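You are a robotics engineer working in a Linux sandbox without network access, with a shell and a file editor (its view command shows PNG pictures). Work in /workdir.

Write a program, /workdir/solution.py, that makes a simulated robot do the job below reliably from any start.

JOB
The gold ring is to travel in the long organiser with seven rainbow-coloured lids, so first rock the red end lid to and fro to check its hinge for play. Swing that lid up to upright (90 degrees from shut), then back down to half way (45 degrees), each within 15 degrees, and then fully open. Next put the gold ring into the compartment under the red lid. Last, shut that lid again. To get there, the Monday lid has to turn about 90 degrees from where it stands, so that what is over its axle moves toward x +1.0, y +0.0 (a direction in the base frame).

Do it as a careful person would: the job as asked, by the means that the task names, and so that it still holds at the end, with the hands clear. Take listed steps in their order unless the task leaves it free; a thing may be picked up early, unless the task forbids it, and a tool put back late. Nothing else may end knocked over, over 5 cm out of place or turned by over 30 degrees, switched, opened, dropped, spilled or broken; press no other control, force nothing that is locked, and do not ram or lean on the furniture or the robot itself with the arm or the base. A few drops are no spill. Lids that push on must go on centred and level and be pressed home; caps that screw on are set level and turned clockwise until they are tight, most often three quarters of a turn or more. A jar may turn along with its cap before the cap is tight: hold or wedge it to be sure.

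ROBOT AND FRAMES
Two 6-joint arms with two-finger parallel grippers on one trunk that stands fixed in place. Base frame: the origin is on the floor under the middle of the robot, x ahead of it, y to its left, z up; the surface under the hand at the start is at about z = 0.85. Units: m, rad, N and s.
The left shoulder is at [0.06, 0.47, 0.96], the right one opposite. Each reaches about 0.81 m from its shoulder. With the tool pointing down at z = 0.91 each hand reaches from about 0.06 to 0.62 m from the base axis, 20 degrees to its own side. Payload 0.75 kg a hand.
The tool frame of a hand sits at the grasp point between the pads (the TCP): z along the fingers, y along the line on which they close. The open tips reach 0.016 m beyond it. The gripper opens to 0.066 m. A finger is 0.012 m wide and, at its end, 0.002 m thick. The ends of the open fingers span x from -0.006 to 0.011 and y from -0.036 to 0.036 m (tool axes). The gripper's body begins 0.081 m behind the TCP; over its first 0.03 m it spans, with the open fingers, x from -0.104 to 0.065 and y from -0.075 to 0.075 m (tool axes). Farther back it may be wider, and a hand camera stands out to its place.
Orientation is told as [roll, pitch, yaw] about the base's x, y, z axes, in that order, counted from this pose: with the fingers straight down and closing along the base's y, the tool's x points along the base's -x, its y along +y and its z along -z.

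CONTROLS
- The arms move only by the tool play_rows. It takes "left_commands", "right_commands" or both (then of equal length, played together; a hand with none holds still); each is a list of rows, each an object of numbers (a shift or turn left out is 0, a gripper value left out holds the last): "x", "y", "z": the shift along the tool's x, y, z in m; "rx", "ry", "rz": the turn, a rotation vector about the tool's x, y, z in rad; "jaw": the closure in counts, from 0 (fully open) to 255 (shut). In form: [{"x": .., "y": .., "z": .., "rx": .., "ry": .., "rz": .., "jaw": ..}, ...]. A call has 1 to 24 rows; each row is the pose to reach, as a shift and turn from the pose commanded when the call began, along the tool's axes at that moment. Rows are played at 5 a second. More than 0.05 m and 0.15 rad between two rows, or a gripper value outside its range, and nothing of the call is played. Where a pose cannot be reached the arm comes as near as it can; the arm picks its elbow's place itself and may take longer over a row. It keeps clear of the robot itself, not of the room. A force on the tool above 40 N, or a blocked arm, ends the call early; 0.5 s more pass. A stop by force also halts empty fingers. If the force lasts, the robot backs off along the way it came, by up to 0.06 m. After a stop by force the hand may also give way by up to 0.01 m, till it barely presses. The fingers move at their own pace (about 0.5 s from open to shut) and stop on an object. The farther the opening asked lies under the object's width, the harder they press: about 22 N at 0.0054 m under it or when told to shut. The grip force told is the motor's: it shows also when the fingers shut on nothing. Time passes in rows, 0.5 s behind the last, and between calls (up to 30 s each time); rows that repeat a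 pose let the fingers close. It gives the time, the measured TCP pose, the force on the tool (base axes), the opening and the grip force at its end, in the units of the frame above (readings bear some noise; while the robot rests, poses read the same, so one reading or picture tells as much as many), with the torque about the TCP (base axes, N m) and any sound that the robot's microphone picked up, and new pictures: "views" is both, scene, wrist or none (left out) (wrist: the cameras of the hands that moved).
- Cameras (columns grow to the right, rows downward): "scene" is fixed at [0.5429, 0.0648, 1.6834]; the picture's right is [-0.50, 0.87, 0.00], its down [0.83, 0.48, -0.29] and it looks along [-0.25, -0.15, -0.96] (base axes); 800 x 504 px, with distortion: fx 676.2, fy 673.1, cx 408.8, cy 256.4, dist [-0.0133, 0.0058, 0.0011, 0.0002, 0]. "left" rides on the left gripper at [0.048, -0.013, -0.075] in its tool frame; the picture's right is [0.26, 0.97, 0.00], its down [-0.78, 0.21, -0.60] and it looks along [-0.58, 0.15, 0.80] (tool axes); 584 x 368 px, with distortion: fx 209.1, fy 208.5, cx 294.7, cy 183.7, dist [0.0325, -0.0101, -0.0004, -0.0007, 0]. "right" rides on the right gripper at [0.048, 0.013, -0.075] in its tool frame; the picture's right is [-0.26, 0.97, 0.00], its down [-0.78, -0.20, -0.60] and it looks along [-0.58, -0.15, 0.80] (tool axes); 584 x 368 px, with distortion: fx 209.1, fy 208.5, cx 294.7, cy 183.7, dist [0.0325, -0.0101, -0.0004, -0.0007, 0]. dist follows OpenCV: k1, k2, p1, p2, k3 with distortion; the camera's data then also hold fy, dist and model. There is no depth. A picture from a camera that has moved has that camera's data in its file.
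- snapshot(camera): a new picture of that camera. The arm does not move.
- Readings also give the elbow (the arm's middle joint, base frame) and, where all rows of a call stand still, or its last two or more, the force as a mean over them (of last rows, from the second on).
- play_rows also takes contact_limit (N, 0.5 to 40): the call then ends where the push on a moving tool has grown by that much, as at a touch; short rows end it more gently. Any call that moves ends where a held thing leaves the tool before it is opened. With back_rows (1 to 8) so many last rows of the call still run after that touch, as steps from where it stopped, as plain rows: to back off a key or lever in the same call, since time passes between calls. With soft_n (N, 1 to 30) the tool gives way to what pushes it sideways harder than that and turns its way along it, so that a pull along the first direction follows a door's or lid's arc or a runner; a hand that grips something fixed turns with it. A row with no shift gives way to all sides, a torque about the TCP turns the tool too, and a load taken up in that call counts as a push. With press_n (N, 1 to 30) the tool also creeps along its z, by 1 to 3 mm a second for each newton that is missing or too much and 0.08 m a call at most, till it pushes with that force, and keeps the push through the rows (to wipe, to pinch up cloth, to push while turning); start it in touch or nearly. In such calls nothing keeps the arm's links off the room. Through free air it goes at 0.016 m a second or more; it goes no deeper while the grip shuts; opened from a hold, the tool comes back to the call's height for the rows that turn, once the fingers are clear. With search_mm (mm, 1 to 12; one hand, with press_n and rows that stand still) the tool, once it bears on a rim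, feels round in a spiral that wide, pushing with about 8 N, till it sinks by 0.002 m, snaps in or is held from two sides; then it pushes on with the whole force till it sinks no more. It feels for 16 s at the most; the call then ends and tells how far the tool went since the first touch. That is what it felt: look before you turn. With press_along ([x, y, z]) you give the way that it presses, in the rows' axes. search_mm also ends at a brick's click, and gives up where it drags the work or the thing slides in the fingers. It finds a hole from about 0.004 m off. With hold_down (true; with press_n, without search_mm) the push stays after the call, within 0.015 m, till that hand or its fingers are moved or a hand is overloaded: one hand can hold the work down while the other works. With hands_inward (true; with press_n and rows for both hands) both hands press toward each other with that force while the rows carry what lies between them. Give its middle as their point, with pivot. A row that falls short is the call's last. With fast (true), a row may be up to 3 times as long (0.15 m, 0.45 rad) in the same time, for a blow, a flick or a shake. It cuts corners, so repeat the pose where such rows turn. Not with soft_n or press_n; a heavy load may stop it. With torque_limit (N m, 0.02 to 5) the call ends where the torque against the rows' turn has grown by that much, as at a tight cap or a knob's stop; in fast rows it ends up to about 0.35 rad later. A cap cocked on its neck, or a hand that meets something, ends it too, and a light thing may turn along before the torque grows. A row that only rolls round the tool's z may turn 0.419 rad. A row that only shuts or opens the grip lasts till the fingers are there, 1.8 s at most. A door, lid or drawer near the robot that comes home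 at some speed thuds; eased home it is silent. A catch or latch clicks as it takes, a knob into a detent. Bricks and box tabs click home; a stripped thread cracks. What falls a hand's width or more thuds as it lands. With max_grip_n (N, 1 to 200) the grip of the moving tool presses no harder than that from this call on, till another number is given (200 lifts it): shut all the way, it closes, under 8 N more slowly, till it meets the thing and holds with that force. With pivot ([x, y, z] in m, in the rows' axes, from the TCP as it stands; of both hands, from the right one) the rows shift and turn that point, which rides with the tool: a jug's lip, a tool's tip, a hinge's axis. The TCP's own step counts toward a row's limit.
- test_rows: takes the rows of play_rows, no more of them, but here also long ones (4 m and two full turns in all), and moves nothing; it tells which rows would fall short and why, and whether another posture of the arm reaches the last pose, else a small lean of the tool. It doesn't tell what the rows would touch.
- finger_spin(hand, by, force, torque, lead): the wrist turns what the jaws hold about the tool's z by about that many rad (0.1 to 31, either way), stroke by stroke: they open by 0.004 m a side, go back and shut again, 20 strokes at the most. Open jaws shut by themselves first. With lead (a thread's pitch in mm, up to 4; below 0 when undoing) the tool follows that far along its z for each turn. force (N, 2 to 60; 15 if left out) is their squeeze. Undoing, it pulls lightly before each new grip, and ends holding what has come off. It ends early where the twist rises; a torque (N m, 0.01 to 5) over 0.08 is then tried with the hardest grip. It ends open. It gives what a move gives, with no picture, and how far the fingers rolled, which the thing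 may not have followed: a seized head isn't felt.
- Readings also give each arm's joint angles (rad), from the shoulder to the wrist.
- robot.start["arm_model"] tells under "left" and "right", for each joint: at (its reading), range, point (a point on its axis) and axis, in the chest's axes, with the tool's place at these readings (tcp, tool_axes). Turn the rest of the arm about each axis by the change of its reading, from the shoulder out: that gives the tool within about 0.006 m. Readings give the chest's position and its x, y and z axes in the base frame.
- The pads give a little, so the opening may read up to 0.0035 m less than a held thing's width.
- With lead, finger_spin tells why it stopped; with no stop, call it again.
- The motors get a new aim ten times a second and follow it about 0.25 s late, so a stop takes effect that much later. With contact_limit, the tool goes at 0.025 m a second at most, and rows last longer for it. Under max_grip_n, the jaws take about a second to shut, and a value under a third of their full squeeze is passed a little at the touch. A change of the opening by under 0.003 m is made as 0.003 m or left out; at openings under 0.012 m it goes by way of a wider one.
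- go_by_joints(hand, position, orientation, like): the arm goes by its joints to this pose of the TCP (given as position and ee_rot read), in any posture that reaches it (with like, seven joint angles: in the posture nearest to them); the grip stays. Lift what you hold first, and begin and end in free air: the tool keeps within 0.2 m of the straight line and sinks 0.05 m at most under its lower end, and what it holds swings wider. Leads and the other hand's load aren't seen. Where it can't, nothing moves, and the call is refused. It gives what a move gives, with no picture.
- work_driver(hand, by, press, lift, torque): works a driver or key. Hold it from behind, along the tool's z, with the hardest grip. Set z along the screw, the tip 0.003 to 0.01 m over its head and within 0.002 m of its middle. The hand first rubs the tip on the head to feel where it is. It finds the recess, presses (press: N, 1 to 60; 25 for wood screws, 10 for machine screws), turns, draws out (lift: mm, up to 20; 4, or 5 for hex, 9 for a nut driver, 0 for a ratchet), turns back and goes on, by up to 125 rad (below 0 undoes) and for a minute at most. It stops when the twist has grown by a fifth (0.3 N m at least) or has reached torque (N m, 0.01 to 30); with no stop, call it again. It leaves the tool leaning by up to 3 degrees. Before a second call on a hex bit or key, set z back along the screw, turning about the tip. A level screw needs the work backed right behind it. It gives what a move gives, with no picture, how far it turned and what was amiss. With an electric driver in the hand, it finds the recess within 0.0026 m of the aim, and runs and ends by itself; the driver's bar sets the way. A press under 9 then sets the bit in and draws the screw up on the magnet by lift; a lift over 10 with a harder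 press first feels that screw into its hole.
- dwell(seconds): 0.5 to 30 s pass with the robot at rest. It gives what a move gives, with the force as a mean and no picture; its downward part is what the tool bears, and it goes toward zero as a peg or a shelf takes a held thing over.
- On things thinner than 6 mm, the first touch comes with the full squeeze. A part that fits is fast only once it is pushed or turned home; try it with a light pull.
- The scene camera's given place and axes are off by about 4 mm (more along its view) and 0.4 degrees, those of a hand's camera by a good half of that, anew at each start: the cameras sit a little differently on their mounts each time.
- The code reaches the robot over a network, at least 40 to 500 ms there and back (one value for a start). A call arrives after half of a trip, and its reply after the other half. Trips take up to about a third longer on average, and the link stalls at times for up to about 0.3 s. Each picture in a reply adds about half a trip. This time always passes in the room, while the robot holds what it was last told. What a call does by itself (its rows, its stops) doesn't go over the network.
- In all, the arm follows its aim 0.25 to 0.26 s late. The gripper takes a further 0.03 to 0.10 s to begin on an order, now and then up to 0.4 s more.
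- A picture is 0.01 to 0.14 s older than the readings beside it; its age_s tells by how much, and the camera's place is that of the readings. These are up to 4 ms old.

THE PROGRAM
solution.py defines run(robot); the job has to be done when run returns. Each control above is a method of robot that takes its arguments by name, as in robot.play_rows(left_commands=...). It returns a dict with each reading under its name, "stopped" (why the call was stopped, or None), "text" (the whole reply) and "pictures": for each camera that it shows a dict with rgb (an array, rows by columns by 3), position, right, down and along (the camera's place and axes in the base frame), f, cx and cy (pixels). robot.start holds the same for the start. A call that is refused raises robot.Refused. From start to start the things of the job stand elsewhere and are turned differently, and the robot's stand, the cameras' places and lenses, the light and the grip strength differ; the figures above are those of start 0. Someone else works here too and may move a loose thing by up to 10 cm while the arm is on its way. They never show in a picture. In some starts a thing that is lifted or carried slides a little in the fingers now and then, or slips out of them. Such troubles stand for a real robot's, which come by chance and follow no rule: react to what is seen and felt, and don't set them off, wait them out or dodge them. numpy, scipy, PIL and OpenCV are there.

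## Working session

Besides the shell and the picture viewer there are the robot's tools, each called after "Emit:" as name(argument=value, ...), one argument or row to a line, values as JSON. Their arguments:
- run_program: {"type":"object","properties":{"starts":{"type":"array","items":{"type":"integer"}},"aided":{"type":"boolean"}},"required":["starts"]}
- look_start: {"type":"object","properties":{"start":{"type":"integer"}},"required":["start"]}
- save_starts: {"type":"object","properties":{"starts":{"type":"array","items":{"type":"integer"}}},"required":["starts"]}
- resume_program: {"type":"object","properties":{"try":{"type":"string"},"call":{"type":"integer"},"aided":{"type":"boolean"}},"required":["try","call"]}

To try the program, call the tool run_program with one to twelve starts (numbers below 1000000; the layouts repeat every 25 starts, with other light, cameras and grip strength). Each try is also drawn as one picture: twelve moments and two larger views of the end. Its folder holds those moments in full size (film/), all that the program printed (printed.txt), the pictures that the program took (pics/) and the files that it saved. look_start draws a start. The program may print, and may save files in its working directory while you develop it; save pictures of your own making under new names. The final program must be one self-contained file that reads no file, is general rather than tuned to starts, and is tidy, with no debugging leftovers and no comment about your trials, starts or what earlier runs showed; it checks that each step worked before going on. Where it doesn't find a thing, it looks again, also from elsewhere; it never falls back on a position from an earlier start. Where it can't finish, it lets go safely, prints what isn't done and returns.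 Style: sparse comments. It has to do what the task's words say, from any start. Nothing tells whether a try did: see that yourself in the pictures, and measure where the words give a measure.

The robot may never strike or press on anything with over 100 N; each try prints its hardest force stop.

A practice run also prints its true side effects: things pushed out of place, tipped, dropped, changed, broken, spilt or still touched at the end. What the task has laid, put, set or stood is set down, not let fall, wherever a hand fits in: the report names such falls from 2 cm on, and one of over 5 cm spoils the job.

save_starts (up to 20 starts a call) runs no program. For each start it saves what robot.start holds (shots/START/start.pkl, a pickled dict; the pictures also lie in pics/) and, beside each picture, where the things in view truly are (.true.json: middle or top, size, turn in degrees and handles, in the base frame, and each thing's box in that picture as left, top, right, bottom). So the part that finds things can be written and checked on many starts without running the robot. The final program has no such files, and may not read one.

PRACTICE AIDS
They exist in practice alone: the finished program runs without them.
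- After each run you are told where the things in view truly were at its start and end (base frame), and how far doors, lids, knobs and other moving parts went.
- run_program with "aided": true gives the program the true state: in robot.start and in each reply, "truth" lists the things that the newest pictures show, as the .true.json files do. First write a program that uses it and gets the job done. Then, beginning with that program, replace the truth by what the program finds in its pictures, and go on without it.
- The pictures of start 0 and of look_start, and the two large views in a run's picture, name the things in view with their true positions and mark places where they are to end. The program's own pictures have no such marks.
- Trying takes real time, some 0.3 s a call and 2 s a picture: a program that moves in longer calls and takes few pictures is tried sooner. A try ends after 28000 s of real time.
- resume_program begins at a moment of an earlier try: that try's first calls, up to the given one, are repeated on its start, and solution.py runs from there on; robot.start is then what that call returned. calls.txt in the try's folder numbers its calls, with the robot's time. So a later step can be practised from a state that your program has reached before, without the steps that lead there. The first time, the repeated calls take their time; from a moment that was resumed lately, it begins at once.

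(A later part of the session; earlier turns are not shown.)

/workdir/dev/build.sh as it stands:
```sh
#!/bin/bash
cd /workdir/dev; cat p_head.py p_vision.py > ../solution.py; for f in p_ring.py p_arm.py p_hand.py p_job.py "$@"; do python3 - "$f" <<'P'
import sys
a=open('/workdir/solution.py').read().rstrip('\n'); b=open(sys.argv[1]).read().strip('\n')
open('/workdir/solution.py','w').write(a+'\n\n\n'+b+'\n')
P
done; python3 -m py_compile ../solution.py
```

```bash
cd /workdir; cat dev/p_vision.py; cat dev/util.py dev/st1.py; ls runs | tail -30
```

```text
class View:
    """A picture with its lens and the place of its camera as read."""

    def __init__(self, picture):
        axes = np.array([picture['right'], picture['down'], picture['along']]).T
        self.pose = Pose(picture['position'], Rotation.from_matrix(axes).as_matrix())
        self.f = picture['f']
        self.K = np.array([[self.f, 0, picture['cx']], [0, picture.get('fy', self.f), picture['cy']], [0, 0, 1]])
        self.dist = np.array(picture.get('dist', np.zeros(5)), float)
        rgb = picture['rgb'].astype(np.float32)
        top, low = rgb.max(2), rgb.min(2)
        pale = (top > 0.6 * np.percentile(top, 90)) & (top - low < 0.35 * top)
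        white = np.median(rgb[pale], 0) if pale.any() else np.full(3, 180.0)
        self.rgb = cv2.GaussianBlur(rgb / white.astype(np.float32), (0, 0), 0.6)
        self.hue, self.sat, self.value = cv2.split(cv2.cvtColor(self.rgb, cv2.COLOR_RGB2HSV))
        self.dark = (self.value < 0.42) & (self.sat * self.value < 0.09)

    def pixels(self, points):
        """Pixels of points given in the camera's frame."""
        points = np.asarray(points, float)
        flat = cv2.projectPoints(points.reshape(-1, 1, 3), np.zeros(3), np.zeros(3), self.K, self.dist)[0]
        return flat.reshape(points.shape[:-1] + (2,))

    def rays(self, pixels):
        flat = cv2.undistortPoints(np.asarray(pixels, float).reshape(-1, 1, 2), self.K, self.dist)[:, 0]
        return unit(np.c_[flat, np.ones(len(flat))])


def sample(image, pixels):
    pixels = np.asarray(pixels, np.float32)
    grid = pixels.reshape(-1, 1, 2) if pixels.ndim == 2 else pixels
    out = cv2.remap(image, grid[..., 0], grid[..., 1], cv2.INTER_LINEAR, borderMode=cv2.BORDER_REPLICATE)
    return out[:, 0] if pixels.ndim == 2 else out


def outline(view, mask):
    """Sub-pixel outline of a blob, without the parts on the picture's edge, and what lies outside it."""
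    contour = max(cv2.findContours(mask.astype(np.uint8), cv2.RETR_EXTERNAL, cv2.CHAIN_APPROX_NONE)[0], key=len)
    points = contour[:, 0].astype(float)
    tangent = np.roll(points, -2, 0) - np.roll(points, 2, 0)
    normal = np.c_[-tangent[:, 1], tangent[:, 0]] / np.maximum(np.linalg.norm(tangent, axis=1), 1e-6)[:, None]
    steps = np.arange(-2.0, 3.01, 0.5)
    profile = sample(view.rgb, points[:, None] + steps[None, :, None] * normal[:, None])
    inner, outer = profile[:, 0], profile[:, -1]
    share = np.einsum('nsc,nc->ns', profile - outer[:, None], inner - outer)
    share /= np.maximum(((inner - outer) ** 2).sum(1), 1e-6)[:, None]
    points = points + normal * (steps[0] - 0.25 + 0.5 * share.clip(0, 1).sum(1))[:, None]
    size = np.array(mask.shape[::-1])
    keep = ((points > 3) & (points < size - 4)).all(1)
    return points[keep], outer[keep]


def lid_blobs(view):
    """Patches that have the colour of a lid: (lid number, mask)."""
    blobs = []
    for k, hue in enumerate(LID_HUES):
        off = np.abs((view.hue - hue + 180) % 360 - 180)
        mask = (off < LID_HUE_SPAN[k]) & (view.sat > LID_MIN_SAT[k]) & (view.sat * view.value > 0.11)
        mask = cv2.morphologyEx(mask.astype(np.uint8), cv2.MORPH_OPEN, np.ones((3, 3), np.uint8))
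        count, labels, stats, _ = cv2.connectedComponentsWithStats(mask)
        blobs += [(k, labels == i) for i in range(1, count) if stats[i, cv2.CC_STAT_AREA] >= 25]
    return blobs


LID_CORNERS = np.array(list(itertools.product((-0.0524, -0.001), (-0.016, 0.016), (0.0012, 0.003))))
BLOCK_EDGES = np.array([(i, j) for i in range(8) for j in range(i) if bin(i ^ j).count('1') == 1])


def outside_blocks(eye, rays, blocks):
    """How far (rad) each ray from eye passes outside the silhouette of each eight-cornered block."""
    corners = blocks - eye
    normals = unit(np.cross(corners[:, BLOCK_EDGES[:, 0]], corners[:, BLOCK_EDGES[:, 1]]))
    sides = np.einsum('kec,kvc->kev', normals, corners)
    on_rim = (sides.max(2) < 1e-9) | (sides.min(2) > -1e-9)
    normals = normals * -np.sign(sides.sum(2))[..., None]
    return np.where(on_rim, (rays @ normals.reshape(-1, 3).T).reshape(-1, len(blocks), 12), -1).max(2)


def lid_gaps(eye, rays, lids, angle):
    """How far (rad) each ray passes outside the visible part of its lid; all in the box frame."""
    blocks = LID_CORNERS[None] - np.arange(7)[:, None, None] * LID_PITCH * Y
    # The shut lids' side faces lie in shadow, so they are tucked out of sight.
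    blocks[:, ::2, 1] -= 0.6 * LID_CORNERS[::2, 1]
    blocks[0] = LID_CORNERS @ turn(Y, angle).T
    outside = outside_blocks(eye, rays, blocks)
    nearness = np.abs(eye[1] + np.arange(7) * LID_PITCH)
    hidden = np.where(nearness[None] < nearness[lids][:, None], -outside, -1).max(1)
    return np.maximum(outside[np.arange(len(lids)), lids], hidden)


def finger_block(opening, side):
    """The corners of a finger's last 25 mm in the tool frame."""
    tip = itertools.product((-0.0012, 0.0085), (0.0, 0.0017), [TIP_Z])
    back = itertools.product((-0.0091, 0.0138), (0.0018, 0.0117), [TIP_Z - 0.025])
    corners = np.array([c for pair in zip(back, tip) for c in pair])
    return (corners + opening / 2 * Y) * [1, side, 1]


def finger_points(opening):
    """Points along both fingers' last 50 mm in the tool frame."""
    corners = np.vstack([finger_block(opening, side) for side in (-1, 1)])
    return np.linspace(corners[1::2], 2 * corners[::2] - corners[1::2], 40).reshape(-1, 3)


def gripper_points(opening):
    """Points along the whole fingers and on the gripper's body in the tool frame."""
    fingers = finger_points(opening)
    shanks = np.linspace(fingers[-8:], fingers[-8:] - 0.047 * Z, 12).reshape(-1, 3)
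    body = list(itertools.product(np.linspace(-0.104, 0.065, 9), np.linspace(-0.075, 0.075, 9), (-0.081, -0.111)))
    return np.vstack([fingers, shanks, [(x, y, z) for x, y, z in body if abs(x) < 0.03 or abs(y) < 0.04]])


def distance(points, low, high):
    """The least distance of points from an upright block, below zero inside it."""
    beyond = np.maximum(low - points, points - high)
    return (np.linalg.norm(beyond.clip(0), axis=1) + beyond.max(1).clip(None, 0)).min()


def find_mount(view, mount, opening):
    """The hand camera's true place on the tool, from the fingertips in its picture, or None."""
    dark = cv2.morphologyEx(view.dark.astype(np.uint8), cv2.MORPH_OPEN, np.ones((3, 3), np.uint8))
    labels = cv2.connectedComponents(dark)[1]
    fingers = []
    for side in (-1, 1):
        tip, body = view.pixels(mount.inv()([[TIP_X, side * (opening / 2 + 0.001), TIP_Z],
                                             [0.005, side * (opening / 2 + 0.005), 0]]))
        label = labels[int(body[1]), int(body[0])]
        if label == 0:
            return None
        points, beyond = outline(view, labels == label)
        points = points[(np.linalg.norm(points - tip, axis=1) < 28) & (beyond.min(1) > 0.5)]
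        if len(points) < 50:
            return None
        fingers.append((view.rays(points) @ mount.R.T, finger_block(opening, side)[None]))

    def gaps(shift):
        return np.concatenate([view.f * outside_blocks(mount.p + shift, rays, block)[:, 0] for rays, block in fingers])

    fit = least_squares(gaps, np.zeros(3), loss='soft_l1', f_scale=0.5, x_scale=0.001)
    return mount.moved(fit.x) if np.percentile(np.abs(fit.fun), 80) < 0.6 else None


def blob_rays(view, mask, count=40):
    pick = np.linspace(0, len(rows) - 1, count).astype(int)
    return view.rays(np.c_[columns[pick], rows[pick]])


def edge_rays(view, blobs):
    """Rays along the lids' own edges, leaving out where the robot hides them."""
    rays, lids = [np.zeros((0, 3))], [np.zeros(0, int)]
    near_robot = cv2.dilate(cv2.morphologyEx(view.dark.astype(np.uint8), cv2.MORPH_OPEN, np.ones((4, 4), np.uint8)),
                            np.ones((7, 7), np.uint8))
    for k, mask in blobs:
        hull = cv2.convexHull(cv2.findNonZero(mask.astype(np.uint8)))
        points, _ = outline(view, cv2.fillConvexPoly(np.zeros(mask.shape, np.uint8), hull, 1))
        points = points[near_robot[points[:, 1].astype(int), points[:, 0].astype(int)] == 0]
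        points = points[::max(1, len(points) // 90)]
        if len(points):
            rays.append(view.rays(points))
            lids.append(np.full(len(points), k))
    return np.vstack(rays), np.concatenate(lids)


def blobs_on_lids(view, blobs, eye, angle, slack):
    kept = []
    for k, mask in blobs:
        rays = blob_rays(view, mask) @ eye.R.T
        if np.mean(lid_gaps(eye.p, rays, np.full(len(rays), k), angle) < slack) > 0.7:
            kept.append((k, mask))
    return kept


def find_box(view, camera):
    """The box's pose from a picture of the whole counter, or None."""
    blobs = lid_blobs(view)
    top = COUNTER_Z + BOX_HEIGHT + LID_THICK
    spots = []
    for k, mask in blobs:
        rays = blob_rays(view, mask, 200) @ camera.R.T
        reach = (top - camera.p[2]) / rays[:, 2]
        share = mask.sum() * (reach.mean() / view.f) ** 2 / (LID_LENGTH * LID_WIDTH)
        if 0.4 < share < 1.4:
            spots.append((k, (camera.p + rays * reach[:, None]).mean(0)))
    best, most = None, 2
    for (i, a), (j, b) in itertools.combinations(spots, 2):
        if i == j or abs(np.linalg.norm(a - b) - (j - i) * LID_PITCH) > 0.006:
            continue
        along = unit(a - b)
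        first = a + i * LID_PITCH * along
        support = len({k for k, c in spots if np.linalg.norm(first - k * LID_PITCH * along - c) < 0.007})
        if support + 0.01 * (j - i) > most and support >= 3:
            back = np.cross(along, Z)
            most = support + 0.01 * (j - i)
            best = Pose(first + LID_LENGTH / 2 * back - LID_THICK * Z, np.array([back, along, Z]).T)
    if best is None:
        return None
    blobs = blobs_on_lids(view, [b for b in blobs if b[0] > 0], best.inv() * camera, 0, 0.01)
    rays, lids = edge_rays(view, blobs)
    if len(rays) < 40:
        return None

    def gaps(v):
        eye = best.moved([v[0], v[1], 0], v[2] * Z).inv() * camera
        return view.f * lid_gaps(eye.p, rays @ eye.R.T, lids, 0)

    v = least_squares(gaps, np.zeros(3), loss='soft_l1', f_scale=0.7, x_scale=[0.001, 0.001, 0.01]).x
    return best.moved([v[0], v[1], 0], v[2] * Z)


def lid_angle(view, blobs, eye):
    """The red lid's opening in degrees that fits the red patches best, or None."""
    red = np.zeros(view.dark.shape, bool)
    for _, mask in blobs:
        red |= mask
    rows, columns = np.mgrid[0:red.shape[0]:2, 0:red.shape[1]:2].reshape(2, -1)
    rays = view.rays(np.c_[columns, rows]) @ eye.R.T
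    near = np.linalg.norm(np.cross(rays, eye.p), axis=1) < LID_LENGTH + 0.008
    near &= (rays @ eye.p < 0) & ~view.dark[rows, columns]
    rays, is_red = rays[near], red[rows, columns][near]
    if is_red.sum() < 4:
        return None
    angles = np.arange(-2, 126, 2.0)
    scores = []
    for angle in angles:
        frame = turn(Y, angle)
        start, way = eye.p @ frame, rays @ frame
        with np.errstate(divide='ignore', invalid='ignore'):
            a, b = (LID_CORNERS[0] - start) / way, (LID_CORNERS[-1] - start) / way
        hit = np.minimum(a, b).max(1) < np.maximum(a, b).min(1)
        scores.append((hit & is_red).sum() / (hit | is_red).sum())
    return angles[np.argmax(scores)] if max(scores) > 0.3 else None


def robust_fit(gaps, start, spread, scale):
    """Fits unknowns that are about spread from zero to gaps in pixels, of which some are strays."""
    def residuals(step):
        gap = gaps(start + step * spread) / scale
        return np.r_[np.sign(gap) * np.sqrt(np.log1p(gap ** 2)) * scale, 2 * (start / spread + step)]

    return start + spread * least_squares(residuals, np.zeros(len(start)), max_nfev=25).x


def locate_tool(view, guess, mount, doubt):
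    """The tool's pose in the box frame and the red lid's angle (None if unseen), or None.

    doubt: how far the guess may be off sideways and upward (m), in tilt and in yaw (degrees).
    """
    everything = lid_blobs(view)
    red, shut = [b for b in everything if b[0] == 0], [b for b in everything if b[0] > 0]
    spread = np.r_[doubt[0], doubt[0], doubt[1], np.radians([doubt[2], doubt[2], doubt[3], 30])]

    def eye(v):
        return guess.moved(v[:3], v[3:6]) * mount

    v = np.zeros(7)
    blobs = blobs_on_lids(view, shut, eye(v), 0, 0.08 + 15 * doubt[0])
    if len({k for k, _ in blobs}) < 2:
        return None
    rays = np.vstack([blob_rays(view, mask, 20) for _, mask in blobs])
    lids = np.repeat([k for k, _ in blobs], 20)
    weights = np.repeat([min(mask.sum(), 300) for _, mask in blobs], 20)

    def overlap(v):
        gaps = lid_gaps(eye(v).p, rays @ eye(v).R.T, lids, 0).clip(0)
        return weights @ np.exp(-(gaps / 0.03) ** 2) * (1 - np.linalg.norm(v))

    shifts = np.arange(-2.5 * doubt[0], 2.51 * doubt[0], 0.004)
    v = max((np.r_[a, b, v[2:]] for a in shifts for b in shifts), key=overlap)
    angle = None
    for slack, scale in ((0.06, 3.0), (0.015, 1.0), (0.015, 0.5)):
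        blobs = blobs_on_lids(view, shut, eye(v), 0, slack)
        if scale < 3:
            angle = lid_angle(view, red, eye(v)) if angle is None else angle
        if angle is not None:
            blobs += blobs_on_lids(view, red, eye(v), angle + np.degrees(v[6]), 0.04)
        rays, lids = edge_rays(view, blobs)
        if len(rays) < 50:
            return None

        def gaps(v):
            camera = eye(v)
            return view.f * lid_gaps(camera.p, rays @ camera.R.T, lids, (angle or 0) + np.degrees(v[6])) - EDGE_BIAS

        v = robust_fit(gaps, v, spread, scale)
    good = np.mean(np.abs(gaps(v)) < 1.0)
    if good < 0.45 or len(set(lids)) < (2 if doubt[2] < 2 else 3):
        return None
    return guess.moved(v[:3], v[3:6]), angle + np.degrees(v[6]) if (lids == 0).sum() > 15 else None
import json,pickle,numpy as np,cv2
from PIL import Image
np.set_printoptions(precision=4, suppress=True, linewidth=160)
def loadpic(base):
    p=json.load(open(base+'.json'))
    for k in ('position','right','down','along','dist'): p[k]=np.array(p[k],float)
    p['rgb']=np.array(Image.open(base+'.png').convert('RGB'))
    return p
def true(s): return {x['name']:x for x in json.load(open(f'/workdir/shots/{s}/pics/000_scene.true.json'))['things']}
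def proj(p,X):
    R=np.array([p['right'],p['down'],p['along']]); q=(np.asarray(X)-p['position'])@R.T
    x=q[...,0]/q[...,2];y=q[...,1]/q[...,2];k1,k2,p1,p2,k3=p['dist'];r=x*x+y*y;f=1+r*(k1+r*(k2+r*k3))
    return np.stack([p['f']*(x*f+2*p1*x*y+p2*(r+2*x*x))+p['cx'],p['fy']*(y*f+p1*(r+2*y*y)+2*p2*x*y)+p['cy']],-1)
import sys; sys.path.insert(0,'/workdir/dev')
from util import *
src=open('/workdir/solution.py').read().split('import pickle, sys, traceback')[0]; exec(src)
rows=[]
for d,X0,names in (('029_start216',[0.449,0.093,0.86],'114_scene 118_right 123_left 128_right 133_left 138_right 142_left'),('029_start243',[0.398,-0.036,0.86],'112_scene 116_right 121_left 126_right 131_left 136_right 140_left')):
    a,b=[],[]
    for n in names.split():
        p=loadpic(f'/workdir/runs/{d}/pics/{n}'); v=View(p); u=proj(p,X0).astype(int)
        g=np.clip(goldness(v)*400,0,255).astype(np.uint8)
        for src_,dst in ((p['rgb'][...,::-1],a),(np.dstack([g]*3),b)):
            im=cv2.copyMakeBorder(np.ascontiguousarray(src_),200,200,200,200,cv2.BORDER_CONSTANT)
            u=np.clip(u,-150,[p['rgb'].shape[1]+150,p['rgb'].shape[0]+150])
            dst.append(cv2.resize(im[u[1]+165:u[1]+235,u[0]+165:u[0]+235],None,fx=3,fy=3,interpolation=cv2.INTER_NEAREST))
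    rows+=[np.hstack(a),np.hstack(b)]
cv2.imwrite('/workdir/pics/v.png',np.vstack(rows))
024_start142
024_start200
024_start201
024_start202
024_start203
025_start216
025_start219
025_start220
025_start222
025_start223
025_start225
025_start226
025_start229
025_start230
025_start231
026_start216
027_start216
028_start216
029_start216
029_start230
029_start232
029_start235
029_start238
029_start239
029_start240
029_start243
030_start216
030_start243
030_start244
030_start245
```

```bash
cd /workdir; dev/build.sh x_debug.py; grep -c FAULT solution.py; cat dev/sm.py
```

```text
0
import sys,re,glob,os
for d in sorted(glob.glob(f'/workdir/runs/{sys.argv[1]}_*'),key=lambda d:int(d.split('start')[1])):
    L=open(d+'/log.txt').read().split('\n'); out=[]; sec=''; pop=0; el=9; Fm=0; sw=[]; last=None; first=None; ring=None; home=0; plan=''
    for i,l in enumerate(L):
        m=re.search(r'== (\w+) (.*)',l)
        if m:
            sec=m[1]+(m[2] if m[1]=='press' else '')
            if m[1]=='swing': sw.append(None)
        m=re.search(r'F \[(.*?)\]',l)
        if m:
            F=[float(x) for x in m[1].split()]; Fm=max(Fm,sum(f*f for f in F)**.5)
            if sec=='lift_tab': pop=max(pop,-F[2])
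            if sec.startswith('press') and '34' in sec: home=max(home,F[2]); hh=sec[7]
        m=re.search(r'el ([\d.]+)',l)
        if m: el=min(el,float(m[1]))
        m=re.search(r'T (-?[\d.]+) \[(.*?)\]',l)
        if m:
            p=[float(x) for x in m[2].split(',')]; first=first or p; last=p
            if sec=='swing' and 'look' in l and ' == ' not in l: sw[-1]=float(m[1])
            if sec=='lift_tab' and 'look' in l and float(m[1])>1 and not out: out.append('pop%.0f'%float(m[1]))
            r=re.search(r'\(\[(.*?)\], (\d+)\)',l.split(' T ')[-1])
            if r: ring=[float(x) for x in r[1].split(',')]
        elif sec=='swing' and 'look d' in l: sw[-1]='m'+re.search(r'ang (\S+)',l)[1]
        if 'plan' in l: plan+=l.split()[2][0]
        if 'SETBACK' in l or 'FAILED' in l or 'Error' in l or 'ring None' in l or ('said' in l and 'click' not in l): out.append(l[:70].split(' T ')[0])
    dd='' if not first else 'drag(%.0f,%.0f)'%((last[0]-first[0])*1e3,(last[1]-first[1])*1e3)
    rr='' if not ring else 'ring(%.0f,%.0f,%.0f)'%((ring[0]-last[0]+.0225)*1e3,(ring[1]-last[1])*1e3,ring[2]*1e3)
    print(d.split('start')[1],plan,'popF %.0f homeF %.0f%s Fmax %.0f el %.2f'%(pop,home,hh if home else '',Fm,el),sw,dd,rr,'clicks',sum('click' in l for l in L),out,open(d+'/printed.txt').read().strip().split('\n')[-1])
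```

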